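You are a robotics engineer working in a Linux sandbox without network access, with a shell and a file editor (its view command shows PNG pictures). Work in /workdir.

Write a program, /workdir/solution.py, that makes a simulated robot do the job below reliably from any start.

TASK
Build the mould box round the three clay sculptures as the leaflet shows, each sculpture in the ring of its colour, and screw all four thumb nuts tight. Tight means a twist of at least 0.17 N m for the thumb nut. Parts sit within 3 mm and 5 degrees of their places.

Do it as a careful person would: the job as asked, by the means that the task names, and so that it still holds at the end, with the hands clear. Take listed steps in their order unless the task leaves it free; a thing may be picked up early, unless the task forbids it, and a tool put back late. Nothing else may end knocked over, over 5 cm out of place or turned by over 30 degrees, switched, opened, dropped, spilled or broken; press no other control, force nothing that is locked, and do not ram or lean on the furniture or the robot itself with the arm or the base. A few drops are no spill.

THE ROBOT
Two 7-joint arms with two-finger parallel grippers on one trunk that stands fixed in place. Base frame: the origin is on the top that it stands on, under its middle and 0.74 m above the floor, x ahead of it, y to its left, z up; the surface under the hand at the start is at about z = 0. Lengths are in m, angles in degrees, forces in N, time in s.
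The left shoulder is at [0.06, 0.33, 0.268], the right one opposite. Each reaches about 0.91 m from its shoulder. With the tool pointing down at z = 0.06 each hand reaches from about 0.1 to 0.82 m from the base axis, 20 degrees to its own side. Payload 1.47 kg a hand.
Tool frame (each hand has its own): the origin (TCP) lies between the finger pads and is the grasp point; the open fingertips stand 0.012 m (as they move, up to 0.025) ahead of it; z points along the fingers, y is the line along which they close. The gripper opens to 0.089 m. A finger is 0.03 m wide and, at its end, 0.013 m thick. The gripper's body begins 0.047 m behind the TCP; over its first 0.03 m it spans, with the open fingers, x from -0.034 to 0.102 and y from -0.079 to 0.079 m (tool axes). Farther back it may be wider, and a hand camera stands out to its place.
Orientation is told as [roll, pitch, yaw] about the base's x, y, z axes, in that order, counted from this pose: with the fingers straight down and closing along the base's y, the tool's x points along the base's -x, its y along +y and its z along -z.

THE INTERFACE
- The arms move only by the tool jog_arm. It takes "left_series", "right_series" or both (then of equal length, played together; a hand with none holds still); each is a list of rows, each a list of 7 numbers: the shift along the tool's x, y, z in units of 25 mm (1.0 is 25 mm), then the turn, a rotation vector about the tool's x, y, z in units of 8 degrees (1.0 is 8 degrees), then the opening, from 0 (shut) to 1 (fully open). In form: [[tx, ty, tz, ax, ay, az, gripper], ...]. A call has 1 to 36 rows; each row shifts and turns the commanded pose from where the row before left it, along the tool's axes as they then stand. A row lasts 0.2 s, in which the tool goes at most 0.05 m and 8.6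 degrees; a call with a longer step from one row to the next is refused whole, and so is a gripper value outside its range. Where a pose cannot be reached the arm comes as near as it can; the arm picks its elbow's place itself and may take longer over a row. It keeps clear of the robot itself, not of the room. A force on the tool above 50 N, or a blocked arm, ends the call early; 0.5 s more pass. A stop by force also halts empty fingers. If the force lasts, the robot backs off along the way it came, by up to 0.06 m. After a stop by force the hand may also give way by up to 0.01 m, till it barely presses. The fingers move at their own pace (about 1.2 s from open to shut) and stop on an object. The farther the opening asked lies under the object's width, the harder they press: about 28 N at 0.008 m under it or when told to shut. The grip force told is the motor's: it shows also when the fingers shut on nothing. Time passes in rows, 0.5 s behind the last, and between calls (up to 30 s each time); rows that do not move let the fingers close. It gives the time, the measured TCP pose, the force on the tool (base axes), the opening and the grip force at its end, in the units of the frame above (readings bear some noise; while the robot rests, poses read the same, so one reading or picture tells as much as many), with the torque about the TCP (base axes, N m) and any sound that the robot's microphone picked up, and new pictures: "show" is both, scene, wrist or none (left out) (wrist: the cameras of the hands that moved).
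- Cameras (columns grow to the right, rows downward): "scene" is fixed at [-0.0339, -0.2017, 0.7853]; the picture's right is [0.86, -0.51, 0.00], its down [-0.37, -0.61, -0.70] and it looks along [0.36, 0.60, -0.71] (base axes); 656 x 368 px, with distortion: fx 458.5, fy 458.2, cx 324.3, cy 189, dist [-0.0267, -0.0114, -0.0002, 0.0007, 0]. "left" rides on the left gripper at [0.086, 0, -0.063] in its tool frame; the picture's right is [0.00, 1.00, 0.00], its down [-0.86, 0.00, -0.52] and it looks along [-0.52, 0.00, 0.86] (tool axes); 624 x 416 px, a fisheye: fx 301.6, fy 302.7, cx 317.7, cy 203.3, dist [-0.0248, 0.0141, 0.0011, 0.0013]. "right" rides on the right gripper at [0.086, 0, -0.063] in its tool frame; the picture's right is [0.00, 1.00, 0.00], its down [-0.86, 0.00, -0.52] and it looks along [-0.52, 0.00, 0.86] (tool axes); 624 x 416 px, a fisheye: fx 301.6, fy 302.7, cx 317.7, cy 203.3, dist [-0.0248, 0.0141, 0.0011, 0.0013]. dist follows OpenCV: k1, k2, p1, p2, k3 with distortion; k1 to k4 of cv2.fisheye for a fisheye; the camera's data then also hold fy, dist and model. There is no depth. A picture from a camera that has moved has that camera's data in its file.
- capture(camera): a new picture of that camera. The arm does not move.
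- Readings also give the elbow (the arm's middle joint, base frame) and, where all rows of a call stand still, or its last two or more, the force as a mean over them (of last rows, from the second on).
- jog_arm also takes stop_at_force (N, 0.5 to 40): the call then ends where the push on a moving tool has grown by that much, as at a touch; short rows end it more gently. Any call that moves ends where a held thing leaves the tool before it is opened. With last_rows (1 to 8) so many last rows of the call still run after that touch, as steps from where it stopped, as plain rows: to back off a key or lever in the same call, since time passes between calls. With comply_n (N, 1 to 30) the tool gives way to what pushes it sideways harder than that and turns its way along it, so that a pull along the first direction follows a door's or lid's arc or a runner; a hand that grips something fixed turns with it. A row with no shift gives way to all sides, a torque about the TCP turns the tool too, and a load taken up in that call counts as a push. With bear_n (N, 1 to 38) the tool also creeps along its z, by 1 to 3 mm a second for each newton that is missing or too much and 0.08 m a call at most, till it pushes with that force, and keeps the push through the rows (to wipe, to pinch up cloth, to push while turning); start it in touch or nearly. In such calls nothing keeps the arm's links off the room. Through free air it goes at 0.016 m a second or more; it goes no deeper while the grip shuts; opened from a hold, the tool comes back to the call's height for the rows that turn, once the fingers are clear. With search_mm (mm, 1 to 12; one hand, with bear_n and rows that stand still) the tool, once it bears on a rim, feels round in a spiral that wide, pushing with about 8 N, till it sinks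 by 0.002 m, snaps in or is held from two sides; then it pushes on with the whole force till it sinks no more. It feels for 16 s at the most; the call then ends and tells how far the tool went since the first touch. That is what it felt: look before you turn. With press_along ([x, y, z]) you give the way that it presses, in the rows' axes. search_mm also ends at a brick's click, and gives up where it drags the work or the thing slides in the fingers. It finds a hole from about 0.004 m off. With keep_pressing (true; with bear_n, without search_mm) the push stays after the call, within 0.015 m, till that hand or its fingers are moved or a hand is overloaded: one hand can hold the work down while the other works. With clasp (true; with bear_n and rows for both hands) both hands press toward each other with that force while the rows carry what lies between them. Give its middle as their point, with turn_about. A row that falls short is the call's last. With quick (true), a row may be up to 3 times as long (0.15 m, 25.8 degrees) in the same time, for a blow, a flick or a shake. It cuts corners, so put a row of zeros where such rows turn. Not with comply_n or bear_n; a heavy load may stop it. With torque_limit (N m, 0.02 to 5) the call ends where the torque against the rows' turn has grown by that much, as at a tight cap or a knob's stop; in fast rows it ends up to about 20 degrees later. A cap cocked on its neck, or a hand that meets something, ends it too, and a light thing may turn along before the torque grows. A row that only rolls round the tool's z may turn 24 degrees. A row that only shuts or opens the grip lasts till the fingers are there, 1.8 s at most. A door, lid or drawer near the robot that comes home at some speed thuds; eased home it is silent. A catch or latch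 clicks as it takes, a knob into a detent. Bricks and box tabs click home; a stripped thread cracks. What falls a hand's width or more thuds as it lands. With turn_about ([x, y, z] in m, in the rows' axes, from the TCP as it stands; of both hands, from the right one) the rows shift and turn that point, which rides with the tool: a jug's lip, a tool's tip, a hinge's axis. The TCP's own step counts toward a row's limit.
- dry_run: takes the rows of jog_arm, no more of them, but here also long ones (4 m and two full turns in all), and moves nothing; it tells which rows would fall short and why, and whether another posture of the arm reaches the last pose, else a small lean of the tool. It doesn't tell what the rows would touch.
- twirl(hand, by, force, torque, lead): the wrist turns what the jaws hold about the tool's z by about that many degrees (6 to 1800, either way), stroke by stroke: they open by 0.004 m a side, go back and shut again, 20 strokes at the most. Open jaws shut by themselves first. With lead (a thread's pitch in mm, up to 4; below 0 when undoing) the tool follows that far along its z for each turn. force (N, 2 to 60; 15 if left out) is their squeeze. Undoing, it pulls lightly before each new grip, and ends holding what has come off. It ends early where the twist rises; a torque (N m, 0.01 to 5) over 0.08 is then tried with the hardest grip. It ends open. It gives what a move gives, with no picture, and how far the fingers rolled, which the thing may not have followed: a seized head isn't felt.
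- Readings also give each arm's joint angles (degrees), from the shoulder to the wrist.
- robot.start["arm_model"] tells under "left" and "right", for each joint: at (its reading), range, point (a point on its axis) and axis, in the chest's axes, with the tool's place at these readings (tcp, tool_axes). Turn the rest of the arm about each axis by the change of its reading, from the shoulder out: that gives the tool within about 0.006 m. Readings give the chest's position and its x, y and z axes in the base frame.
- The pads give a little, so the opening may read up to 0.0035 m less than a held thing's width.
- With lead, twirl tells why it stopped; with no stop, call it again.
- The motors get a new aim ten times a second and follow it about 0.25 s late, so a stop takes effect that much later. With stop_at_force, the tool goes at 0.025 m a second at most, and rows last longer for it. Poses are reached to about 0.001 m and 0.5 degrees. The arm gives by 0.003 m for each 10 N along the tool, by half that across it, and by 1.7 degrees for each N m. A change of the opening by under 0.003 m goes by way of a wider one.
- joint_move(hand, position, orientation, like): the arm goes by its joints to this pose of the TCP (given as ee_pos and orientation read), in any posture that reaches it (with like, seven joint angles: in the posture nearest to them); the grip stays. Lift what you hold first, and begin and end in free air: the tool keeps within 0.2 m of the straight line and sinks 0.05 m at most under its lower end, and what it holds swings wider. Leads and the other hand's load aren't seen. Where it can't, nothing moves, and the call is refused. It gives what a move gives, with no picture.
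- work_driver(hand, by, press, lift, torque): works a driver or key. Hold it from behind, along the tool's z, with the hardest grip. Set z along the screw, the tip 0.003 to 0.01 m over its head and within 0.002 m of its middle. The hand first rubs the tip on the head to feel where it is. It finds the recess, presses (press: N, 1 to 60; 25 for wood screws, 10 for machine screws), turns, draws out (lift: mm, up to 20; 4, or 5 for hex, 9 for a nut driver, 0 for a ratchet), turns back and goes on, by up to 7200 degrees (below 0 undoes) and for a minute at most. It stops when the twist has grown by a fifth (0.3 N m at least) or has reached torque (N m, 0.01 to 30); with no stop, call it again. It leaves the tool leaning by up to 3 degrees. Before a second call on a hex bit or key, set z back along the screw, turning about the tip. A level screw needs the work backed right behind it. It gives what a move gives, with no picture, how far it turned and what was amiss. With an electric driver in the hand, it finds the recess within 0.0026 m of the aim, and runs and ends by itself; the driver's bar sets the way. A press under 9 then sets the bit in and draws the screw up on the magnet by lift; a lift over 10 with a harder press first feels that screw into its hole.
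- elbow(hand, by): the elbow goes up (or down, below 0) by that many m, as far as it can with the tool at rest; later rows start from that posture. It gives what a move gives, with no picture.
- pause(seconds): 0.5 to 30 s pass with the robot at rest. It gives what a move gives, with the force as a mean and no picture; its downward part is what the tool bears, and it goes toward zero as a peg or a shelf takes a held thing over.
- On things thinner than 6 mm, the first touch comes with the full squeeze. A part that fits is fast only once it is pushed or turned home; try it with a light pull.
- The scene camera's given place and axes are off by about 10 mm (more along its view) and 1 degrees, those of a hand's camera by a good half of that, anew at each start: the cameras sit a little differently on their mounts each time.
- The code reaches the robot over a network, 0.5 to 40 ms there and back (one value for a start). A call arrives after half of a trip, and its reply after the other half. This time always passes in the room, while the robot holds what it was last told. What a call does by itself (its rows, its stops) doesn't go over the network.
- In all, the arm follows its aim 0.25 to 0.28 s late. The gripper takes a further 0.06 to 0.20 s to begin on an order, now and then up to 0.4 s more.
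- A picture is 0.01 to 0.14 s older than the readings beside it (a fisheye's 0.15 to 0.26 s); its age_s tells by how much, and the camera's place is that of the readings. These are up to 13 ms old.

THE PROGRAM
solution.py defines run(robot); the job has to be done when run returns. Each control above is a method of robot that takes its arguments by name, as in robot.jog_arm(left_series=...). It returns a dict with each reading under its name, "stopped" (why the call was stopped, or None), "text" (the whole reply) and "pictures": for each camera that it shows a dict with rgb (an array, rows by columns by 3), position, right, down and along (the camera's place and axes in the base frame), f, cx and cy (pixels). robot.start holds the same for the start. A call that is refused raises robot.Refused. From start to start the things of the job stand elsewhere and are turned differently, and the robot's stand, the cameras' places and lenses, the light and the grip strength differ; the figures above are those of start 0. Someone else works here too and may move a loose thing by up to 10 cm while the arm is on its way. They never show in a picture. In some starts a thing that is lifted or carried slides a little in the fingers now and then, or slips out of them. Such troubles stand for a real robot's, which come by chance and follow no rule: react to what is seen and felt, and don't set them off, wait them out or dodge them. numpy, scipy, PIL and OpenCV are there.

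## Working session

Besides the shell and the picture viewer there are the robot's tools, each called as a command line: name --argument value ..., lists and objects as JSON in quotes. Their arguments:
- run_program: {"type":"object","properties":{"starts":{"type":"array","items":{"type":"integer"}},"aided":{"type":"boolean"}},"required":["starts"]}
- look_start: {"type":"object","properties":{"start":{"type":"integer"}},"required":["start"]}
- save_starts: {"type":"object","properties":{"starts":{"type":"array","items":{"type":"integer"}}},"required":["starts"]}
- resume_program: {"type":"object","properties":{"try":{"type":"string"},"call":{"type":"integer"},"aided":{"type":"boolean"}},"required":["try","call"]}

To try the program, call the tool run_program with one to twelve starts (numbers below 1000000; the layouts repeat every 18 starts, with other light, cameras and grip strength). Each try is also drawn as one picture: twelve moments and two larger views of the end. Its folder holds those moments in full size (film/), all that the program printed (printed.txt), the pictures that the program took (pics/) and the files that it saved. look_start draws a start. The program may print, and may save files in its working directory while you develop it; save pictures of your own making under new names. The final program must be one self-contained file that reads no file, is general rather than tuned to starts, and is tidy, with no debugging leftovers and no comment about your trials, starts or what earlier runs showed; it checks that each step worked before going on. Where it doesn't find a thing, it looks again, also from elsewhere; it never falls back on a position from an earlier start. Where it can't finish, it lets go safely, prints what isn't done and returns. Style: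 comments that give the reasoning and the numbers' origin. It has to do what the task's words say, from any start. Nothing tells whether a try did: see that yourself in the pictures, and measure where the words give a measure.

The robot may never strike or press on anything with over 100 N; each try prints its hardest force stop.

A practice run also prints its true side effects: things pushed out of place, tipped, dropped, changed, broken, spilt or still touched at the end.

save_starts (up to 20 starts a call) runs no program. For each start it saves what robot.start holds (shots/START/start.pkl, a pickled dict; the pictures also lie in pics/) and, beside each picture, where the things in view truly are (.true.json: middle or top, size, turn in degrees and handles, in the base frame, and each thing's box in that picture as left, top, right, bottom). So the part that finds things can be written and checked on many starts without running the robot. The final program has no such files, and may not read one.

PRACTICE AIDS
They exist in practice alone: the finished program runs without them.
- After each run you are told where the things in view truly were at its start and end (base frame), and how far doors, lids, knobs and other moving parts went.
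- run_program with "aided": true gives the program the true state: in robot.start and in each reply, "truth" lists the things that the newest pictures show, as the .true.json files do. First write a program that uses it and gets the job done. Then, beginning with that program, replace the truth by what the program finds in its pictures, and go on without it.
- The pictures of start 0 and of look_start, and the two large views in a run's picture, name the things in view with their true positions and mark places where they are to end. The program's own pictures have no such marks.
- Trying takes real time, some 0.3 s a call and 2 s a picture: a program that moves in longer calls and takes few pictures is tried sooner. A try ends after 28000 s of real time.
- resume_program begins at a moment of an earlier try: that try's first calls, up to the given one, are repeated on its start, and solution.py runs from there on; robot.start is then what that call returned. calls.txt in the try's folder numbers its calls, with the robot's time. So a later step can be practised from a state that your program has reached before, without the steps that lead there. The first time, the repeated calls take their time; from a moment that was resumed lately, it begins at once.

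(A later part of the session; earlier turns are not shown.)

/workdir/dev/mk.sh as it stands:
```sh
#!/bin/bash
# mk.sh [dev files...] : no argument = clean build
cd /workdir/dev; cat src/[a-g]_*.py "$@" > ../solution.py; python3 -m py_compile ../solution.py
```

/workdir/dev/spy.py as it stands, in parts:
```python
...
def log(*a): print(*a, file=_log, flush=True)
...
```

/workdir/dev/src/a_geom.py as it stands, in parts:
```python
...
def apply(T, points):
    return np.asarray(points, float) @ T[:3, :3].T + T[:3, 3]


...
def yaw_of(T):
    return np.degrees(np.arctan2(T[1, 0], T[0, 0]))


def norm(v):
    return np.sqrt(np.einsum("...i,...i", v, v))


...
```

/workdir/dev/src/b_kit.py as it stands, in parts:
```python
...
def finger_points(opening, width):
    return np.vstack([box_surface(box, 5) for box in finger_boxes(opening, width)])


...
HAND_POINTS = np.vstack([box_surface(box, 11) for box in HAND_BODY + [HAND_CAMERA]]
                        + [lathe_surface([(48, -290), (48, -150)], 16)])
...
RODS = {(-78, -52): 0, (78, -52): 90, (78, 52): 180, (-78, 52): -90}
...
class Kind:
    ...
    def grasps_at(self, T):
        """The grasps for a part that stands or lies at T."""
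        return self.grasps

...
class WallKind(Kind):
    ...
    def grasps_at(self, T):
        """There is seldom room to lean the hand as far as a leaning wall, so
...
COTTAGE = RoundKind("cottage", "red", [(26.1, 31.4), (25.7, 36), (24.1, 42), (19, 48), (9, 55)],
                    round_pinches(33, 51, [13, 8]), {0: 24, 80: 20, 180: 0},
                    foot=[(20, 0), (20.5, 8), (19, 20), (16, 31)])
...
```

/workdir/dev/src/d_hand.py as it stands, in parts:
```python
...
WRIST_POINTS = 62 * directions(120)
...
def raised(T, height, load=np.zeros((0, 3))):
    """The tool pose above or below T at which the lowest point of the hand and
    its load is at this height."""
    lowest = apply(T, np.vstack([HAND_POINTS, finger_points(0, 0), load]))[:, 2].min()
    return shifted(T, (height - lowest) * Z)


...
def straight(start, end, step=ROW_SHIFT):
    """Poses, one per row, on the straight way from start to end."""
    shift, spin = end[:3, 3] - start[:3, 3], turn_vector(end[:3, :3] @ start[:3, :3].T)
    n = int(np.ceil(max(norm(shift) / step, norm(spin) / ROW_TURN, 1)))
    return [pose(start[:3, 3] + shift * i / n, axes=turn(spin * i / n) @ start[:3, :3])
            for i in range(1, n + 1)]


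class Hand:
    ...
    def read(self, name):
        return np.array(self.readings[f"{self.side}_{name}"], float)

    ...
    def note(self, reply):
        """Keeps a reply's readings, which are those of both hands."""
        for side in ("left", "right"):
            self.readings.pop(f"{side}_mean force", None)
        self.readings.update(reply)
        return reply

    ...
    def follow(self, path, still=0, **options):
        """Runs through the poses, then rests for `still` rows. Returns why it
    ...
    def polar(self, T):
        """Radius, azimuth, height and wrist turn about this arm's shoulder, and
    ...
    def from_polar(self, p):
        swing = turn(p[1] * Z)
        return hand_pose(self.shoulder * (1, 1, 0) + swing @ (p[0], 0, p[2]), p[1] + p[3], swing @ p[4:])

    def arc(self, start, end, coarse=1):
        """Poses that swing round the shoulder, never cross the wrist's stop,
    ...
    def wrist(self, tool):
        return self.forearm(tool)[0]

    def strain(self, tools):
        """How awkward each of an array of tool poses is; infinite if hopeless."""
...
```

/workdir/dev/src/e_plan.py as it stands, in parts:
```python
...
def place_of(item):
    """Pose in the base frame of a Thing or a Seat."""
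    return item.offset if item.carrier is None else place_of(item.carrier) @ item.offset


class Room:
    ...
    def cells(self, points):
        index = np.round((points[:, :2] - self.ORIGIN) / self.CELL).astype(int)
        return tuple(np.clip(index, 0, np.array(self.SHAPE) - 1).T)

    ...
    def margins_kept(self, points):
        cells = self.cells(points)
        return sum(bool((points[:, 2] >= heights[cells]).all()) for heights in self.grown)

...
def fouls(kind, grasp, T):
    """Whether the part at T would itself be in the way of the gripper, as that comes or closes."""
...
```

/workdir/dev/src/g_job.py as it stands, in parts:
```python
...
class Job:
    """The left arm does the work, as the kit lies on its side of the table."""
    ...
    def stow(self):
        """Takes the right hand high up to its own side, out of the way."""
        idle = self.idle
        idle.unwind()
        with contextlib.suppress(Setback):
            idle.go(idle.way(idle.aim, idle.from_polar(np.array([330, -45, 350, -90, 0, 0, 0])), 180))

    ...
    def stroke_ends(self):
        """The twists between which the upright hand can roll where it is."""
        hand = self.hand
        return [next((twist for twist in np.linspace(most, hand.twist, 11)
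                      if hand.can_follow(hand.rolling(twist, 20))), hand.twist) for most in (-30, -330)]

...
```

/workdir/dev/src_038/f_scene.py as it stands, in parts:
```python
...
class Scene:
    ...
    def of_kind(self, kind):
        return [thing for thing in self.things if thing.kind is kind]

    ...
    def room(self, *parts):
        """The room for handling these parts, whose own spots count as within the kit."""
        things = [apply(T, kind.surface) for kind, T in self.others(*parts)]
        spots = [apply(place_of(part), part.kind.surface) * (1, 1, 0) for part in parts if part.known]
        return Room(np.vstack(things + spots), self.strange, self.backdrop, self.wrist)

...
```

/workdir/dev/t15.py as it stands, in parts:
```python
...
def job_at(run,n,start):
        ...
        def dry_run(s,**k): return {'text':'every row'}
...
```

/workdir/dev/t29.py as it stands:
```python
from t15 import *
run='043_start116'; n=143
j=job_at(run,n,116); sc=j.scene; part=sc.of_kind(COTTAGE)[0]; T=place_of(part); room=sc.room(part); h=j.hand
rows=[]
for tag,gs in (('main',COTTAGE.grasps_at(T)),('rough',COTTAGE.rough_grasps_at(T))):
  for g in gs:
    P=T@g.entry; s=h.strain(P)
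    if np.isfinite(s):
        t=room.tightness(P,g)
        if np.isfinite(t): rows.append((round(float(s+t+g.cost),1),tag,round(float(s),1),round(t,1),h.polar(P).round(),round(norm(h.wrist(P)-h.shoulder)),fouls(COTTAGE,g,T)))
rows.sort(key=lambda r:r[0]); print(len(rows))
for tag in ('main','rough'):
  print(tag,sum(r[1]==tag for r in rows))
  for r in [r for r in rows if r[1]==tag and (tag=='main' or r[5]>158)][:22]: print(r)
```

```bash
cd /workdir/dev; cat spy.py drops.py x6.py; ls ../runs | tail -30
```

```text
import pickle as _pk, time as _time, traceback as _tb
np.set_printoptions(suppress=True, precision=2, linewidth=220, legacy='1.25')
_log = open('log.txt', 'w'); _looks = open('looks.pkl', 'wb')
def log(*a): print(*a, file=_log, flush=True)
NAMES={'mould box base':BASE,'clay cottage':COTTAGE,'clay pumpkin':PUMPKIN,'clay acorn':ACORN,'corner post':POST,'short wall':SHORT_WALL,'long wall':LONG_WALL,'clamp frame':FRAME,'pouring funnel':FUNNEL,'depth pin':PIN,'thumb nut':NUT}
class Spy:
    def __init__(s, robot): s.r = robot; s.start = robot.start; s.Refused = robot.Refused; s.n = 0; s.truth = None; s.clock = 0
    def __getattr__(s, name):
        f = getattr(s.r, name)
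        def call(**k):
            r = f(**k); s.n += 1
            if name == 'capture': s.truth = r.get('truth'); s.pic = r['pictures'][k['camera']]; log(f'  #{s.n} capture')
            elif name == 'dry_run':
                if 'every row' not in r['text']: log(f'  #{s.n} dry', r['text'][:230].replace('\n', ' | '))
            else:
                side = k.get('hand') or ('right' if 'right_series' in k else 'left'); s.clock = r['clock']
                o = ' '.join((f'{a[0].upper()}{len(b)}' if a.endswith('series') else f'{a[:6]}={b}') for a, b in k.items() if a != 'press_along')
                g = lambda key: np.array(r[side + '_' + key])
                log(f'  #{s.n} {r["clock"]:.0f}s {name[:5]} {o} p{(g("ee_pos")*1000).round(1)} o{g("orientation")} F{np.array(r.get(side+"_mean force", g("ft_force"))).round(1)} T{g("wrist_torque")[2]} w{g("gripper_width")*1000:.1f}',
                    "J", np.array(r[side + "_joint angles"]).round().astype(int).tolist() if JOINTS else "",
                    ('STOP ' + r['stopped'].split('; the comm')[0].replace('the force on the tool changed by as much as was asked','force').replace('stopped in ','').replace('(left hand)','')) if r['stopped'] else '',
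                    {a: b for a, b in r.items() if a not in ('stopped', 'text', 'clock', 'pictures', 'truth', 'chest position', 'chest axes', 'stops so far') and a.split('_', 1)[-1] not in ('ee_pos', 'orientation', 'ft_force', 'wrist_torque', 'gripper_width', 'gripper_force', 'joint angles', 'elbow', 'mean force') and 'joints allow' not in a and not a.startswith('stopped in')} or '')
            return r
        return call
SPY = None; JOB = None; JOINTS = False
def desc(kind, T):
    P = apply(T, kind.surface); mid = apply(T, (kind.surface.min(0) + kind.surface.max(0)) / 2)
    s = f'{kind.name} {mid.round(1)} yaw {yaw_of(T):.1f} tilt {tilt_of(T):.1f}'
    ts = [t for t in SPY.truth or [] if NAMES.get(t['name']) is kind]
    if ts:
        t = min(ts, key=lambda t: norm(np.array(t['centre']) * 1000 - mid)); e = mid - np.array(t['centre']) * 1000
        s += f' | err {e.round(1)} yaw {t["yaw"]} tilt {t["tilt"]}' if kind is not NUT or norm(e) < 20 else ''
    return s
def wrapm(cls, name, after=None, before=None):
    f = getattr(cls, name)
    def g(self, *a, **k):
        if before: before(self, *a, **k)
        r = f(self, *a, **k)
        if after: after(r, self, *a, **k)
        return r
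    setattr(cls, name, g)
_fit = fit; LAST = []
def fit(*a, **k):
    r = _fit(*a, **k); LAST.append(r); del LAST[:-40]; return r
def _looked(v, hand):
    v.n = SPY.n
    _pk.dump(dict(n=SPY.n, tool=v.tool, opening=v.opening, mount=hand.mount, truth=SPY.truth, things=[(t.kind.name, place_of(t) if t.known else None, t.carrier.kind.name if t.carrier else None) for t in JOB.scene.things]), _looks); _looks.flush()
wrapm(Hand, 'look', _looked)
sup = lambda f: f'{f.support:.2f}/{f.points}'
wrapm(Scene, 'refit', lambda r, s, views, t, *a, **k: log('refit', r, sup(LAST[-1]), desc(t.kind, LAST[-1].pose)))
wrapm(Scene, 'find', lambda r, s, views, t: log('find', r, [sup(f) for f in LAST[-4:]], desc(t.kind, place_of(t)) if r else t.kind.name))
wrapm(Scene, 'hunt', lambda r, s, views, t: log('HUNT', r, [sup(f) for f in LAST[-4:]], desc(t.kind, place_of(t)) if r else [(x['centre'], x['tilt']) for x in SPY.truth or [] if NAMES.get(x['name']) is t.kind]))
wrapm(Job, 'confirm', lambda r, j, views, p, seat, *a, **k: log('confirm', r, sup(LAST[-1]), 'off', (apply(LAST[-1].pose, p.kind.middle) - apply(place_of(seat), p.kind.middle)).round(1), desc(p.kind, place_of(seat))))
def _held(r, j, p, held, seat, *a):
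    d = r @ inverse(held); log('held', [sup(f) for f in LAST[-33:-32] + LAST[-4:]], 'moved', (r[:3, 3] - held[:3, 3]).round(1), turn_vector(d[:3, :3]).round(1), desc(p.kind, j.hand.pose @ r))
wrapm(Job, 'carry', _held)
wrapm(Job, 'choose', lambda r, j, p, seats: log(f'PLAN {p.kind.name} cost {r.cost:.1f}', 'goal' if any(r.seat is s for s in seats) else 'AIR' if r.seat.lead is None else f'REST tilt {tilt_of(place_of(r.seat)):.0f}', r.grasp.width, round(r.grasp.opening), j.hand.polar(place_of(p) @ r.grasp.entry).round(), j.hand.polar(place_of(r.seat) @ r.grasp.tool).round()))
wrapm(Job, 'insert', lambda r, j, p, held, seat, *a: log('INSERTED', p.kind.name, r, (apply(j.hand.pose @ held, p.kind.middle) - apply(place_of(seat), p.kind.middle)).round(1)))
wrapm(Job, 'prepare', lambda r, j: log('mount', j.hand.mount[:3, 3], turn_vector(j.hand.mount[:3, :3])))
wrapm(Hand, 'feel', lambda r, h, *a, **k: r or log('     miss', (h.pose[:3, 3] - a[-1][:3, 3]).round(1), turn_vector(h.pose[:3, :3] @ a[-1][:3, :3].T).round(1)))
wrapm(Job, 'stroke_ends', lambda r, j: log('stroke ends', r))
wrapm(Job, 'fit_part', lambda r, j, p, seats, *a: log(f'DONE {r is not None} {p.kind.name} {SPY.clock:.0f}s cpu {_time.process_time():.0f}'))
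_shoves = shoves
def shoves(*a):
    t = _time.process_time(); r = _shoves(*a); log('PLAN shoves', len(r), sum(x[2] for x in r), r and (r[0][0][:3, 3].round(), r[0][1].round(), r[0][2]), round(_time.process_time() - t)); return r
wrapm(Setback, '__init__', lambda r, e, *a: log('SETBACK', *a))
wrapm(Job, '__init__', lambda r, j, robot: globals().update(JOB=j))
_run = run
def run(robot):
    global SPY
    SPY = Spy(robot)
    try: _run(SPY)
    except StopIteration: print('test over')
    except Exception: log(_tb.format_exc()); print(_tb.format_exc()[-400:])


# practice harness: let go of chosen parts on the way, to exercise the recovery
KMIN = 0; _rng = None; ARMED = False; DROPPED = set()
def _arm(j, p, held, seat):
    global ARMED, _rng
    _rng = _rng or np.random.default_rng(int(abs(SPY.start['left_ee_pos'][0]) * 1e5) + SALT)
    if id(p) not in DROPPED and TODO.get(p.kind, 0) > 0: DROPPED.add(id(p)); TODO[p.kind] -= 1; ARMED = True
wrapm(Job, 'carry', None, _arm)
_go = Hand.go
def _dropping(h, path, still=0):
    global ARMED
    if not ARMED: return _go(h, path, still)
    ARMED = False; k = min(int(_rng.integers(KMIN, 14)), len(path) - 1); part = path[:min(k + 4, 36)]; rows = h.rows(part, h.aim)
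    for r in rows[k:]: r[6] = min(1, (h.opening + 16) / 89)
    h.note(h.robot.jog_arm(left_series=rows)); h.aim = h.pose; h.set_grip(0)
    raise Setback(f'DROP at row {k}/{len(path)} {path[k][:3, 3].round()}')
Hand.go = _dropping
_fill = Job.fill
def _filling(j, kind, *a):
    if kind in SKIP: return
    if FRAME in SKIP: Job.tighten = lambda *a: None
    try: _fill(j, kind, *a)
    except Lost as e: print('LOST', e); log('DONE LOST', e)
    if kind is LASTKIND: raise StopIteration
Job.fill = _filling


def _run(robot):
    job = Job(robot); job.stow(); h, r = job.hand, job.idle; raw = robot.r
    def dry(hand, path):
        if len(path) > 36: path = [path[i] for i in np.linspace(0, len(path) - 1, 36).astype(int)]
        return raw.dry_run(**{f"{hand.side}_series": hand.rows(path, hand.aim)})['text'].split('\n')[0]
    def least(z, tw, lean=0, radii=range(190, 69, -5)):
        P = lambda rad: h.from_polar(np.array([rad, 15, z, tw, 0, lean, 0]))
        path = h.arc(h.aim, P(230), 8)[-8:]; n = len(path); t = dry(h, path + [P(rad) for rad in radii])
        if 'fall short' not in t: return 'all'
        k = int(t.split('row ')[1].split(',')[0].split(' ')[0]) - n - 1
        why = t.split(': ')[2].split(';')[0].replace('the arm would meet ', '')[:18] + ('*' if 'another posture' in t else '')
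        return f'{radii[k] if k >= 0 else k} {why}'
    h.go(h.way(h.aim, h.from_polar(np.array([260, 15, 250, -180, 0, 0, 0])), 180))
    for z in (40, 80, 130, 160, 200, 240):
        log('z', z, [(tw, least(z, tw)) for tw in (-180, -135, -90, -60, -225, -270)])
    for lean in (5, 10, 20, 30, 40):
        log('lean', lean, [(z, least(z, -180, lean)) for z in (40, 130, 200)])
    h.go(h.way(h.aim, h.from_polar(np.array([330, 100, 350, -180, 0, 0, 0])), 180))
    for p in [(182, 374, 132), (182, 374, 200), (169, 348, 45), (169, 348, 200), (170, 372, 45), (200, 400, 132), (267, 478, 60), (267, 478, 200)]:
        res = []
        for tw in (-40, -90, -135, -180, -225, -270, -320):
            t = dry(r, r.way(r.aim, r.upright(p, tw), 200, coarse=3)); res.append('ok' if 'fall short' not in t else t.split(': ', 2)[2][:60])
        log('right', p, res)
036_start70
036_start75
037_start70
037_start72
037_start75
038_start72
038_start75
039_start90
039_start93
040_start100
040_start101
040_start102
040_start103
040_start104
040_start105
041_start106
041_start107
041_start108
041_start109
041_start110
041_start111
041_start112
041_start113
041_start114
041_start115
041_start116
041_start117
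042_start116
043_start116
043_start117
```

```bash
cd /workdir/dev; grep -n "PLAN\|SETBACK\|STOP\|DONE" ../runs/043_start116/log.txt | cut -c1-260 | head -50; ls ../shots/8 ../shots/8/pics ../runs/043_start116 | head -40; python3 t29.py
```

```text
26:PLAN acorn cost 29.7 REST tilt 0 27.5 44 [ 146.  -56.   33. -183.    1.   15.    0.] [ 234.  -69.   33. -201.    5.   14.    0.]
52:  #43 97s jog_a L8 stop_a=4 p[144.1 110.7  32.4] o[  0.1 -14.9  90.2] F[0.4 0.  0.4] T0.01 w27.7 J [44, -11, 30, 164, 2, 40, -18] STOP row 5 : force 
102:PLAN acorn cost 20.5 goal 27.5 44 [ 230.  -69.   33. -171.    0.    0.    0.] [ 266.   10.   48. -214.    0.    0.    0.]
131:  #98 193s jog_a L3 stop_a=7.0 p[321.5 377.9  47.9] o[ -0.2   0.2 156.3] F[-0.5  0.4  0. ] T-0.03 w28.0 J [0, -18, -13, 170, -9, 27, -28] STOP row 2 : force 
141:DONE True acorn 198s cpu 60
142:PLAN pumpkin cost 11.0 goal 33.5 50 [ 215.  -42.   31. -125.   -6.    4.    0.] [ 240.   19.   45. -208.    3.    7.    0.]
169:  #125 232s jog_a L3 stop_a=7.0 p[287.  409.3  45.3] o[  0.   -7.6 171.7] F[-0.6 -0.8  0.6] T0.01 w32.2 J [-4, -18, -15, 168, -14, 36, -15] STOP row 2 : force 
179:DONE True pumpkin 238s cpu 62
186:PLAN cottage cost 41.0 REST tilt 0 51 67 [ 114.   10.   42. -159.   -8.   21.    0.] [ 135.   66.   42. -186.    2.   22.    0.]
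191:  #144 253s jog_a L11 stop_a=7.0 p[171.9 348.6  52.5] o[  -0.2  -22.4 -148.9] F[ 0.2 -1.1 -0.1] T0.04 w66.8 J [-12, -38, -8, 180, 0, 60, 13] STOP row 11 : force 
192:SETBACK the fingers touched something above the cottage
221:PLAN cottage cost 33.3 REST tilt 0 51 67 [ 115.    8.   42. -203.    9.   21.    0.] [ 137.  -72.   42. -183.    1.   22.    0.]
229:SETBACK out of reach
258:SETBACK no way was found to grip the cottage
259:PLAN shoves 0 0 [] 10
284:PLAN cottage cost 33.3 REST tilt 0 51 67 [ 114.    8.   42. -203.    9.   21.    0.] [ 182.  -73.   42. -182.    1.   22.    0.]
292:SETBACK out of reach
321:PLAN cottage cost 32.1 REST tilt 0 51 67 [ 114.   10.   42. -160.   -8.   21.    0.] [ 140.   83.   42. -173.   -3.   22.    0.]
330:  #230 384s jog_a L3 stop_a=7.0 p[170.9 348.4  49.6] o[  -0.1  -22.4 -150. ] F[-0.2 -0.3 -0.1] T0.01 w66.8 J [-12, -37, -8, 180, 0, 59, 12] STOP row 3 : force 
331:SETBACK the fingers touched something above the cottage
334:DONE LOST the cottage could not be fitted
../runs/043_start116:
calls.txt
film
film.png
log.txt
looks.pkl
pics
printed.txt
solution.py

../shots/8:
pics
start.pkl

../shots/8/pics:
000_left.json
000_left.png
000_left.true.json
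000_right.json
000_right.png
000_right.true.json
000_scene.json
000_scene.png
000_scene.true.json
15
main 3
(27.9, 'main', 7.6, np.float64(20.3), array([ 114.,   10.,   42., -159.,   -8.,   21.,    0.]), 138, False)
(28.0, 'main', 7.7, np.float64(20.3), array([ 114.,    8.,   42., -202.,    9.,   21.,    0.]), 138, False)
(28.3, 'main', 7.2, np.float64(20.1), array([ 116.,    8.,   46., -202.,    8.,   21.,    0.]), 141, False)
rough 12
```

View /workdir/shots/8/pics/000_scene.png

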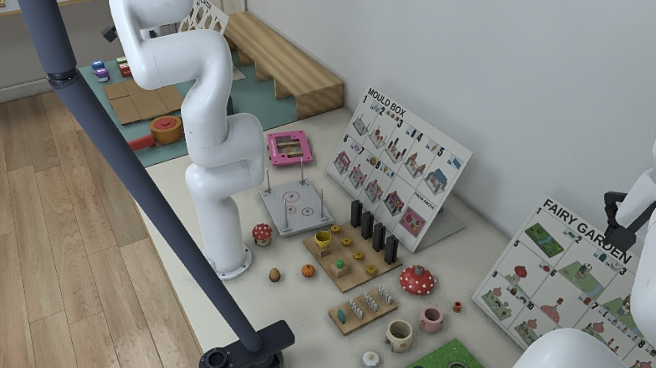

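```bash
cd /workdir/dev; cat > t30.py <<'E'
from t15 import *
run='043_start116'; n=143
j=job_at(run,n,116); sc=j.scene; part=sc.of_kind(COTTAGE)[0]; T=place_of(part); room=sc.room(part); h=j.hand
print(T[:3,3], h.shoulder, place_of(sc.base)[:3,3], yaw_of(place_of(sc.base)), [apply(place_of(sc.base),(*r,0)).round() for r in RODS])
for t in sc.things:
    if t.known and t.carrier is None: print(t.kind.name, place_of(t)[:3,3].round(), round(yaw_of(place_of(t))))
rows=[]
for g in COTTAGE.grasps_at(T):
    P=T@g.entry
    if g.cost>0 or P[2,2]>-0.2: continue
    p=h.polar(P); s=h.strain(P); span=norm(h.wrist(P)-h.shoulder)
    if span<140 or not np.isfinite(s): continue
    fingers = apply(P, finger_points(g.opening, g.width)); body=apply(P,HAND_POINTS)-6*Z; w=h.wrist(P)
    def bad(pts):
        c=room.cells(pts); m=pts[:,2]<room.grown[0][c]
        if not m.any(): return 'ok%d'%room.margins_kept(pts)
        q=pts[m]; return f'{m.sum()}@{q.mean(0).round()}h{room.grown[0][c][m].max():.0f}'
    rows.append((round(p[3]),p[4:6].round(),round(span),round(float(s),1),bad(fingers),bad(body),bad(w+WRIST_POINTS) if w[2]<220 else '',fouls(COTTAGE,g,T)))
rows.sort(key=lambda r:(r[0]//15,r[2]))
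for r in rows:
    if r[2]<230: print(r)
E
python3 t30.py
```

```text
[169.41 347.54   0.  ] [ 60.  330.  267.9] [306.47 422.39   0.  ] -98.354236248845 [array([266., 507.,   0.]), array([244., 353.,   0.]), array([347., 338.,   0.]), array([369., 492.,   0.])]
base [306. 422.   0.] -98
tray [348. 190.   0.] -90
rack [182. 688.   0.] -103
trestle [424. 686.   0.] -110
cottage [169. 348.   0.] 1
(-339, array([-11.,  28.]), 171, 11.0, 'ok2', '28@[129. 330. 146.]h340', '', False)
(-339, array([-13.,  35.]), 202, 12.3, 'ok2', '10@[164. 341. 131.]h340', '', False)
(-324, array([-17.,  24.]), 163, 9.0, '7@[125. 364.  30.]h340', '25@[160. 331. 132.]h340', '', False)
(-325, array([-22.,  31.]), 194, 10.3, '9@[151. 361.  42.]h340', '13@[210. 343. 103.]h340', '', False)
(-325, array([-26.,  37.]), 224, 11.6, '14@[192. 356.  54.]h340', '13@[245. 350.  78.]h114', '', False)
(-310, array([-23.,  19.]), 151, 8.5, '54@[162. 355.  48.]h340', '8@[173. 326. 122.]h340', '', False)
(-310, array([-29.,  24.]), 181, 8.4, '52@[169. 355.  48.]h340', '3@[244. 351.  83.]h114', '', False)
(-311, array([-34.,  29.]), 211, 9.7, '54@[176. 354.  49.]h340', '4@[245. 353.  71.]h114', '', False)
(-296, array([-34.,  16.]), 165, 7.5, '116@[134. 358.  47.]h340', '3@[148. 379.  75.]h340', '', False)
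(-296, array([-40.,  20.]), 193, 8.8, '92@[132. 355.  40.]h340', 'ok1', '', False)
(-296, array([-47.,  23.]), 222, 10.0, '82@[132. 353.  37.]h340', 'ok2', '', False)
(-281, array([-37.,   7.]), 144, 10.0, '257@[117. 360.  55.]h340', '39@[ 98. 382.  84.]h340', '', False)
(-281, array([-44.,   9.]), 172, 8.6, '227@[117. 360.  51.]h340', '24@[ 96. 385.  73.]h340', '', False)
(-282, array([-51.,  11.]), 201, 9.9, '206@[118. 360.  47.]h340', '14@[ 94. 389.  66.]h340', '', False)
(-282, array([-59.,  13.]), 229, 11.1, '184@[118. 359.  43.]h340', '10@[ 90. 393.  57.]h340', '', False)
(-260, array([37.,  6.]), 143, 10.0, '271@[124. 320.  56.]h340', '43@[113. 294.  84.]h340', '', False)
(-266, array([-45.,  -3.]), 148, 10.5, '353@[114. 355.  56.]h340', '87@[ 96. 376.  81.]h340', '', False)
(-267, array([-52.,  -3.]), 176, 9.7, '346@[113. 357.  52.]h340', '70@[ 92. 380.  73.]h340', '', False)
(-267, array([-60.,  -3.]), 204, 11.0, '336@[113. 359.  49.]h340', '54@[ 89. 382.  63.]h340', '', False)
(-252, array([-50., -16.]), 149, 11.4, '419@[113. 349.  55.]h340', '149@[ 91. 371.  76.]h340', '', False)
(-245, array([34., 16.]), 163, 7.0, '148@[148. 327.  51.]h340', '9@[192. 295.  75.]h340', '', False)
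(-252, array([-57., -19.]), 178, 10.8, '419@[111. 351.  51.]h340', '133@[ 88. 373.  66.]h340', '', False)
(-252, array([-64., -21.]), 206, 12.1, '420@[110. 353.  47.]h340', '126@[ 86. 375.  57.]h340', 'ok4', False)
(-231, array([23., 19.]), 150, 7.2, '42@[133. 326.  37.]h340', '8@[246. 337.  90.]h114', '', False)
(-237, array([-50., -33.]), 151, 12.2, '460@[112. 341.  53.]h340', '253@[ 87. 366.  79.]h340', '', False)
(-237, array([-56., -37.]), 180, 11.9, '469@[111. 343.  48.]h340', '247@[ 86. 368.  70.]h340', 'ok4', False)
(-231, array([29., 24.]), 180, 6.8, '46@[152. 331.  43.]h340', '17@[261. 288.  71.]h114', '', False)
(-221, array([-44., -51.]), 156, 12.4, '437@[112. 329.  49.]h340', '477@[ 77. 364.  74.]h340', 'ok2', False)
(-217, array([18., 24.]), 162, 5.4, '8@[132. 317.  31.]h340', '3@[244. 354.  92.]h114', '', False)
(-216, array([22., 30.]), 193, 6.7, '7@[132. 318.  32.]h340', '4@[245. 354.  83.]h114', '', False)
(-202, array([11., 28.]), 170, 5.2, 'ok2', '1@[244. 351.  97.]h114', '', False)
(-202, array([14., 35.]), 202, 6.5, 'ok2', '3@[242. 351.  83.]h114', '', False)
(-188, array([ 3., 22.]), 142, 6.9, 'ok3', '1@[248. 354.  67.]h114', '', False)
(-188, array([ 4., 30.]), 174, 5.1, 'ok3', '5@[244. 352.  93.]h114', '', False)
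(-188, array([ 5., 37.]), 207, 6.3, 'ok3', '5@[258. 356.  61.]h114', '', False)
(-173, array([-3., 22.]), 142, 6.9, 'ok3', '6@[243. 352.  91.]h114', '', False)
(-173, array([-4., 30.]), 175, 5.1, 'ok3', '10@[247. 357.  80.]h114', '', False)
(-173, array([-4., 37.]), 207, 6.3, 'ok3', '17@[278. 377.  46.]h114', '', False)
(-159, array([-11.,  28.]), 171, 5.2, 'ok2', '7@[275. 399.  42.]h114', '', False)
(-159, array([-13.,  35.]), 202, 6.5, 'ok2', '17@[276. 399.  35.]h114', '', False)
(-140, array([ 43., -52.]), 154, 12.7, '431@[109. 348.  49.]h340', '494@[ 86. 304.  75.]h340', 'ok1', False)
(-144, array([-17.,  24.]), 163, 5.4, '7@[125. 364.  30.]h340', '7@[245. 350.  89.]h114', '', False)
(-145, array([-22.,  31.]), 194, 6.6, '9@[151. 361.  42.]h340', '9@[245. 350.  84.]h114', '', False)
(-125, array([ 49., -34.]), 149, 12.5, '458@[113. 336.  53.]h340', '271@[ 97. 304.  81.]h340', '', False)
(-130, array([-23.,  19.]), 151, 7.0, '54@[162. 355.  48.]h340', '3@[245. 352.  90.]h114', '', False)
(-124, array([ 56., -38.]), 179, 11.9, '466@[112. 334.  48.]h340', '260@[ 96. 302.  71.]h340', 'ok4', False)
(-130, array([-29.,  24.]), 181, 6.8, '52@[169. 355.  48.]h340', '3@[244. 351.  83.]h114', '', False)
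(-109, array([ 50., -17.]), 147, 11.7, '418@[116. 329.  55.]h340', '152@[102. 302.  76.]h340', '', False)
(-116, array([-34.,  16.]), 165, 7.0, '116@[134. 358.  47.]h340', '3@[148. 379.  75.]h340', '', False)
(-109, array([ 57., -20.]), 176, 10.8, '420@[115. 326.  51.]h340', '140@[100. 298.  67.]h340', '', False)
(-109, array([ 64., -22.]), 205, 12.0, '423@[115. 324.  47.]h340', '130@[ 99. 296.  57.]h340', 'ok4', False)
(-101, array([-37.,   7.]), 144, 9.8, '257@[117. 360.  55.]h340', '39@[ 98. 382.  84.]h340', '', False)
(-95, array([45., -4.]), 146, 10.8, '359@[119. 324.  56.]h340', '87@[107. 298.  81.]h340', '', False)
(-94, array([52., -4.]), 174, 9.7, '354@[119. 321.  53.]h340', '76@[106. 293.  72.]h340', '', False)
(-94, array([60., -4.]), 202, 11.0, '347@[119. 320.  49.]h340', '61@[105. 291.  64.]h340', '', False)
(-80, array([37.,  6.]), 143, 10.2, '271@[124. 320.  56.]h340', '43@[113. 294.  84.]h340', '', False)
(-80, array([44.,  8.]), 171, 8.6, '243@[124. 319.  52.]h340', '28@[112. 290.  75.]h340', '', False)
(-79, array([52., 10.]), 199, 9.9, '221@[124. 319.  48.]h340', '18@[110. 285.  67.]h340', '', False)
(-79, array([59., 12.]), 227, 11.1, '196@[124. 319.  44.]h340', '11@[109. 282.  59.]h340', '', False)
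(-65, array([34., 16.]), 163, 7.5, '148@[148. 327.  51.]h340', '7@[171. 316.  80.]h340', '', False)
(-65, array([41., 19.]), 192, 8.8, '126@[155. 331.  47.]h340', '3@[242. 350.  71.]h114', '', False)
(-64, array([47., 23.]), 221, 10.0, '110@[154. 333.  42.]h340', '1@[243. 349.  67.]h114', '', False)
(-51, array([23., 19.]), 150, 8.6, '42@[133. 326.  37.]h340', '11@[198. 358. 113.]h340', '', False)
(-51, array([29., 24.]), 180, 8.2, '46@[152. 331.  43.]h340', '8@[243. 350.  88.]h114', '', False)
(-50, array([35., 29.]), 210, 9.5, '46@[159. 333.  44.]h340', '7@[242. 351.  82.]h114', '', False)
(-37, array([18., 24.]), 162, 8.9, '8@[132. 317.  31.]h340', '20@[140. 358. 140.]h340', '', False)
(-36, array([22., 30.]), 193, 10.2, '7@[132. 318.  32.]h340', '8@[186. 353. 117.]h340', '', False)
(-36, array([26., 36.]), 224, 11.5, '7@[132. 318.  35.]h340', '5@[244. 355.  76.]h114', '', False)
(-22, array([11., 28.]), 170, 10.9, 'ok2', '33@[140. 350. 141.]h340', '', False)
(-22, array([14., 35.]), 202, 12.1, 'ok2', '10@[174. 347. 123.]h340', '', False)
```

```bash
cd /workdir/dev; sed -n 180,232p ../runs/043_start116/log.txt | cut -c1-250; grep -n "cottage" ../runs/027_start*/log.txt | grep PLAN | head; grep -n "PLAN\|SETBACK" ../runs/043_start117/log.txt | head
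```

```text
  #134 dry left hand would fall short: row 4, 5, 10 (row 4: the arm would meet the robot's body; short by 0.065 m and 0.0 degrees; no clear posture reaches the last pose from here; it does with the tool turned by [-14.0, -4.0, 0.0] degrees a
  #135 dry left hand would fall short: row 4 (row 4: the arm would meet the robot's body; short by 0.065 m and 0.0 degrees; another posture of the arm reaches the last pose)
  #136 dry left hand would fall short: row 4, 5 (row 4: the arm would meet the robot's body; short by 0.065 m and 0.0 degrees; another posture of the arm reaches the last pose)
  #137 dry left hand would fall short: row 4 (row 4: the arm would meet the robot's body; short by 0.065 m and 0.0 degrees; another posture of the arm reaches the last pose)
  #138 dry left hand would fall short: row 4, 5, 10 (row 4: the arm would meet the robot's body; short by 0.065 m and 0.0 degrees; no clear posture reaches the last pose from here; it does with the tool turned by [-14.0, -4.0, 0.0] degrees a
  #139 dry left hand would fall short: row 4 (row 4: the arm would meet the robot's body; short by 0.065 m and 0.0 degrees; another posture of the arm reaches the last pose)
PLAN cottage cost 41.0 REST tilt 0 51 67 [ 114.   10.   42. -159.   -8.   21.    0.] [ 135.   66.   42. -186.    2.   22.    0.]
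  #141 247s jog_a L9 p[170.4 350.2 133.7] o[  -0.2  -22.5 -148.8] F[-0.6  0.4  1. ] T-0.01 w66.8 J [-13, -54, -7, 172, 0, 84, 15]  
  #142 248s elbow hand=left by=0.3 p[170.5 350.3 133.8] o[  -0.2  -22.5 -148.9] F[0.3 0.  0.1] T-0.01 w66.8 J [-13, -54, -7, 172, 0, 84, 15]  {'left hand out of reach, approached as far as the arm can': 'row 1'}
  #143 capture
refit True 0.70/131 cottage [168.8 347.2  27.5] yaw 1.1 tilt 0.0 | err [-0.2 -0.8 -0.5] yaw -93.0 tilt 0
  #144 253s jog_a L11 stop_a=7.0 p[171.9 348.6  52.5] o[  -0.2  -22.4 -148.9] F[ 0.2 -1.1 -0.1] T0.04 w66.8 J [-12, -38, -8, 180, 0, 60, 13] STOP row 11 : force 
SETBACK the fingers touched something above the cottage
  #145 253s jog_a L1 p[172.  348.6  52.6] o[  -0.2  -22.5 -148.9] F[-0.1  0.2  0.1] T0.0 w66.8 J [-12, -38, -8, 180, 0, 60, 13]  
  #146 255s jog_a L4 p[172.4 345.9 155.3] o[  -0.2  -22.1 -148.8] F[ 1.   0.2 -0.2] T0.03 w66.8 J [-12, -56, -6, 169, 1, 88, 16]  
  #148 258s jog_a L8 p[295.1 614.1 264.6] o[   0.8   -2.4 -127.4] F[-0.6  0.  -0.5] T-0.01 w89.0 J [-25, -21, -23, 129, -7, 72, 9]  
  #149 259s elbow hand=left by=0.3 p[295.1 614.  264.6] o[   0.8   -2.4 -127.4] F[-0.3 -0.1 -0.9] T-0.02 w89.0 J [-25, -21, -23, 129, -7, 72, 9]  {'left hand out of reach, approached as far as the arm can': 'row 1'}
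  #150 261s jog_a L5 p[287.9 653.5 278.2] o[  -0.1    0.  -124.9] F[0.  0.3 0.2] T0.01 w89.0 J [-26, -18, -25, 125, -8, 71, 7]  
  #151 capture
  #153 264s jog_a L12 p[454.7 362.8 272.7] o[   0.2   -0.3 -175.1] F[ 0.2 -0.5  0. ] T0.02 w89.0 J [-2, -15, -2, 125, 0, 70, 1]  
  #154 capture
  #156 267s jog_a L12 p[340.7  50.2 273.9] o[  0.1   0.  135.2] F[-0.  -0.2 -0.1] T0.04 w89.0 J [22, -17, 21, 125, 6, 70, -5]  
  #157 capture
refit True 0.92/704 base [306.3 422.7  57. ] yaw -98.3 tilt 0.0 | err [-0.7 -0.3  0. ] yaw -98.0 tilt 0
refit True 0.77/1326 tray [348.  190.4  15. ] yaw -90.1 tilt 0.0
refit True 0.72/506 rack [182.8 688.5  10. ] yaw -102.6 tilt 0.0
refit True 0.71/819 trestle [423.5 685.7   7. ] yaw -109.8 tilt 0.0
refit True 0.82/165 cottage [169.7 347.7  27.5] yaw 1.1 tilt 0.0 | err [ 0.7 -0.3 -0.5] yaw -93.0 tilt 0
confirm False 0.00/97 off [0. 0. 0.] cottage [313.8 460.   41.5] yaw -98.3 tilt 0.0 | err [144.8 112.   13.5] yaw -93.0 tilt 0
HUNT True ['0.34/162', '0.41/158', '0.26/192', '0.24/192'] cottage [169.9 347.7  27.5] yaw 0.0 tilt 0.0 | err [ 0.9 -0.3 -0.5] yaw -93.0 tilt 0
  #158 dry left hand would fall short: row 3 (row 3: the arm would meet the robot's body; short by 0.039 m and 4.0 degrees; no clear posture reaches the last pose from here)
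  #159 dry left hand would fall short: row 3 (row 3: the arm would meet the robot's body; short by 0.039 m and 3.0 degrees; no clear posture reaches the last pose from here; it does with the tool turned by [-19.0, 23.0, 0.0] degrees about th
  #160 dry left hand would fall short: row 4 (row 4: the arm would meet the robot's body; short by 0.037 m and 9.0 degrees; no clear posture reaches the last pose from here)
  #161 dry left hand would fall short: row 6 (row 6: the arm would meet the robot's body; short by 0.02 m and 7.0 degrees; no clear posture reaches the last pose from here; it does with the tool turned by [-13.0, 7.0, 0.0] degrees about the 
refit True 0.92/704 base [306.3 422.7  57. ] yaw -98.3 tilt 0.0 | err [-0.7 -0.3  0. ] yaw -98.0 tilt 0
refit True 0.77/1326 tray [348.  190.4  15. ] yaw -90.1 tilt 0.0
refit True 0.72/506 rack [182.8 688.5  10. ] yaw -102.6 tilt 0.0
refit True 0.72/819 trestle [423.5 685.7   7. ] yaw -109.8 tilt 0.0
refit True 0.79/164 cottage [169.7 347.7  27.5] yaw -0.0 tilt 0.0 | err [ 0.7 -0.3 -0.5] yaw -93.0 tilt 0
confirm False 0.00/97 off [0. 0. 0.] cottage [313.8 460.   41.5] yaw -98.3 tilt 0.0 | err [144.8 112.   13.5] yaw -93.0 tilt 0
HUNT True ['0.34/162', '0.41/158', '0.26/192', '0.24/192'] cottage [169.9 347.7  27.5] yaw 0.0 tilt 0.0 | err [ 0.9 -0.3 -0.5] yaw -93.0 tilt 0
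PLAN cottage cost 33.3 REST tilt 0 51 67 [ 115.    8.   42. -203.    9.   21.    0.] [ 137.  -72.   42. -183.    1.   22.    0.]
  #163 280s jog_a L9 p[214.2 342.2 167.6] o[ -0.4 -21.1 163.2] F[-0.4 -0.1 -0.6] T0.0 w66.7 J [4, -46, 0, 162, -5, 84, -12]  
  #164 281s elbow hand=left by=0.3 p[214.8 341.8 167.9] o[ -0.5 -21.2 163.1] F[-0.3  0.1  0.6] T-0.01 w66.7 J [4, -45, 0, 162, -5, 84, -12]  {'left hand out of reach, approached as far as the arm can': 'row 1'}
  #165 282s jog_a L2 p[172.5 346.4 133.7] o[  0.3 -22.5 165. ] F[-0.2 -0.3 -0.2] T0.0 w66.7 J [2, -54, -1, 172, -5, 84, -11]  
  #166 282s elbow hand=left by=0.3 p[172.8 346.3 133.9] o[  0.2 -22.4 164.9] F[0.3 0.5 0.4] T0.03 w66.7 J [3, -54, -1, 172, -5, 84, -11]  {'left hand out of reach, approached as far as the arm can': 'row 1'}
  #167 capture
refit True 0.79/131 cottage [169.  347.8  27.5] yaw -0.0 tilt 0.0 | err [-0.  -0.2 -0.5] yaw -93.0 tilt 0
  #168 284s jog_a L11 stop_a=7.0 p[171.8 347.1 103.8] o[  0.3 -22.5 164.9] F[ 0.2 -0.3  0.2] T0.02 w66.7 J [2, -50, -1, 176, -6, 77, -11]  {'left hand out of reach, approached as far as the arm can': "row 5 (row 5: the arm would meet the robot's body
SETBACK out of reach
  #169 285s jog_a L1 p[171.9 347.1 104. ] o[  0.2 -22.4 164.9] F[0.2 0.2 0.3] T0.01 w66.7 J [2, -50, -1, 176, -6, 77, -11]  
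  #170 286s jog_a L3 p[171.7 344.7 157.1] o[  0.2 -22.2 164.9] F[-0.1  0.3  1.2] T0.03 w66.7 J [3, -56, 0, 169, -5, 89, -11]  
  #172 289s jog_a L9 p[294.5 613.8 265.3] o[  -0.8   -2.  -131.9] F[-0.4  0.3  0.5] T-0.01 w88.7 J [-24, -21, -22, 130, -9, 72, 6]  
369:PLAN cottage cost 31.4 REST tilt 0 [ 115.    9.   42. -185.    2.   22.    0.] [ 136.  -64.   42. -176.   -2.   22.    0.]
415:PLAN cottage cost 12.2 REST tilt 80 [ 197.  -44.   33. -292.  -19.    7.    0.] [ 146.   82.   35. -142.  -15.   20.    0.]
477:PLAN cottage cost 15.0 REST tilt 80 [ 152.   82.   43. -217.    9.   12.    0.] [ 413.  -80.   43. -175.   -1.   15.    0.]
535:PLAN cottage cost 39.5 REST tilt 24 [ 409.  -82.   40. -103.   15.   12.    0.] [ 192.  -81.   49. -110.  -39.   21.    0.]
592:PLAN cottage cost 7.7 goal [ 192.  -77.   42. -298.  -13.    7.    0.] [ 284.   27.   56. -125.   12.   -9.    0.]
25:PLAN acorn cost 30.0 REST tilt 0 27.5 44 [ 144.  -85.   33. -171.   -2.   15.    0.] [ 174.   70.   33. -205.    6.   14.    0.]
87:PLAN acorn cost 13.4 goal 27.5 44 [ 174.   69.   33. -204.    6.   14.    0.] [241.  19.  47. -95. -15.   1.   0.]
98:SETBACK the grip on the acorn is 0 mm wide
133:PLAN acorn cost 12.2 goal 27.5 44 [ 216.   89.   30. -179.   -0.    7.    0.] [239.  18.  45. -49.  -6.  -5.   0.]
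181:SETBACK out of reach
233:PLAN acorn cost 12.9 goal 27.5 44 [ 216.   90.   30. -180.   -0.    7.    0.] [ 241.   18.   45. -109.   -7.    2.    0.]
284:PLAN pumpkin cost 19.4 REST tilt 0 33.5 50 [ 189.  -60.   34. -176.   -1.    7.    0.] [ 412.  -76.   34. -254.    7.    2.    0.]
337:PLAN pumpkin cost 9.3 goal 33.5 50 [ 413.  -77.   31. -253.    7.    2.    0.] [ 214.   27.   45. -209.    4.    7.    0.]
397:PLAN cottage cost 12.2 goal 51 67 [ 135.  -21.   42. -206.   10.   20.    0.] [ 258.   35.   56. -306.   18.  -13.    0.]
```

```bash
cd /workdir/dev; cat > x7.py <<'E'


JOINTS = True
def _run(robot):
    job = Job(robot); job.stow(); h = job.hand; raw = robot.r
    def dry(path):
        t = raw.dry_run(left_series=h.rows(path[:36], h.aim))['text'].split('\n')[0]
        if 'fall short' not in t: return None
        return int(t.split('row ')[1].split(',')[0].split(' ')[0]) - 1, t.split(': ')[2].split(';')[0].replace('the arm would meet ', '')[:28]
    J = lambda: h.read('joint angles').round().astype(int).tolist()
    AZ = 75
    P = lambda r, z, tw, a, b: h.from_polar(np.array([r, AZ, z, tw, a, b, 0]))
    for side in (-1, 1):
      for (r, z, tw, a, b) in [(114, 42, -159, -8, 21), (114, 42, -202, 9, 21), (110, 42, -180, 0, 12), (120, 132, -180, 0, 0)]:
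        for by in (0, -0.02, -0.05, -0.1):
            try:
                h.follow(straight(h.aim, raised(h.aim, 250)))
                x, y, zz = P(260, 330, -180, 0, 0)[:3, 3] / 1000
                h.note(robot.joint_move(hand='left', position=[x, y, zz], orientation=[0, 0, AZ - 180], like=[AZ + 12 * side, -25, -12 * side, 130, 0, 80, 0])); h.aim = h.pose
                h.follow(h.arc(h.aim, P(r + 40, 250, tw, a, b)))
                if by: h.note(robot.elbow(hand='left', by=by))
                j0 = J(); e0 = h.read('elbow')
                path = straight(h.aim, P(r, 230, tw, a, b), 10) + straight(P(r, 230, tw, a, b), P(r, z, tw, a, b), 10)
                d = dry(path)
                if d: log('RES', side, (r, z, tw, a, b), by, j0, e0, 'dry fails', h.polar(path[d[0]])[[0, 2]].round(), d[1]); continue
                s = h.follow(path, 2, stop_at_force=7)
                extra = ''
                if z > 100 and not s: extra = job.stroke_ends()
                log('RES', side, (r, z, tw, a, b), by, j0, e0, '->', J(), h.read('elbow'), h.polar(h.pose)[[0, 2]].round(), (s or '')[:40], extra)
            except (Setback, robot.Refused) as e: log('RES', side, (r, z, tw, a, b), by, 'ERR', str(e)[:100])
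E
./mk.sh spy.py x7.py
```

```text
(no output)
```

run_program --starts '[8]' --aided true

```text
start 8: the program ran to its end; ended at 315 s after 171 calls; force stops 0; side effects: none; picture: runs/044_start8/film.png
truly, at the start (base frame, m): mould box base middle [0.307, 0.423, 0.057], turned -98.0 degrees; clay cottage middle [0.169, 0.348, 0.028], turned -93.0 degrees; clay pumpkin middle [0.217, 0.186, 0.017], turned -54.0 degrees; clay acorn middle [0.139, 0.214, 0.019], turned -84.0 degrees; corner post middle [0.413, 0.268, 0.048], turned -90.0 degrees; corner post middle [0.413, 0.216, 0.048], turned -90.0 degrees; corner post middle [0.413, 0.164, 0.048], turned -90.0 degrees; corner post middle [0.413, 0.112, 0.048], turned -90.0 degrees; short wall middle [0.121, 0.702, 0.045], turned -103.0 degrees; short wall middle [0.162, 0.693, 0.045], turned -103.0 degrees; long wall middle [0.203, 0.684, 0.045], turned -103.0 degrees; long wall middle [0.244, 0.675, 0.045], turned -103.0 degrees; clamp frame middle [0.424, 0.685, 0.018], turned -110.0 degrees; pouring funnel middle [0.283, 0.225, 0.039], turned -90.0 degrees; depth pin middle [0.283, 0.145, 0.031], turned -90.0 degrees; thumb nut middle [0.35, 0.274, 0.015], turned -90.0 degrees
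truly, at the end (base frame, m): mould box base middle [0.307, 0.423, 0.057], turned -98.0 degrees; clay cottage middle [0.169, 0.348, 0.028], turned -93.0 degrees; clay pumpkin middle [0.217, 0.186, 0.017], turned -54.0 degrees; clay acorn middle [0.139, 0.214, 0.019], turned -84.0 degrees; corner post middle [0.413, 0.268, 0.048], turned -90.0 degrees; corner post middle [0.413, 0.216, 0.048], turned -90.0 degrees; corner post middle [0.413, 0.164, 0.048], turned -90.0 degrees; corner post middle [0.413, 0.112, 0.048], turned -90.0 degrees; short wall middle [0.121, 0.702, 0.045], turned -103.0 degrees; short wall middle [0.162, 0.693, 0.045], turned -103.0 degrees; long wall middle [0.203, 0.684, 0.045], turned -103.0 degrees; long wall middle [0.244, 0.675, 0.045], turned -103.0 degrees; clamp frame middle [0.424, 0.685, 0.018], turned -110.0 degrees; pouring funnel middle [0.283, 0.225, 0.039], turned -90.0 degrees; depth pin middle [0.283, 0.145, 0.031], turned -90.0 degrees; thumb nut middle [0.35, 0.274, 0.015], turned -90.0 degrees
```

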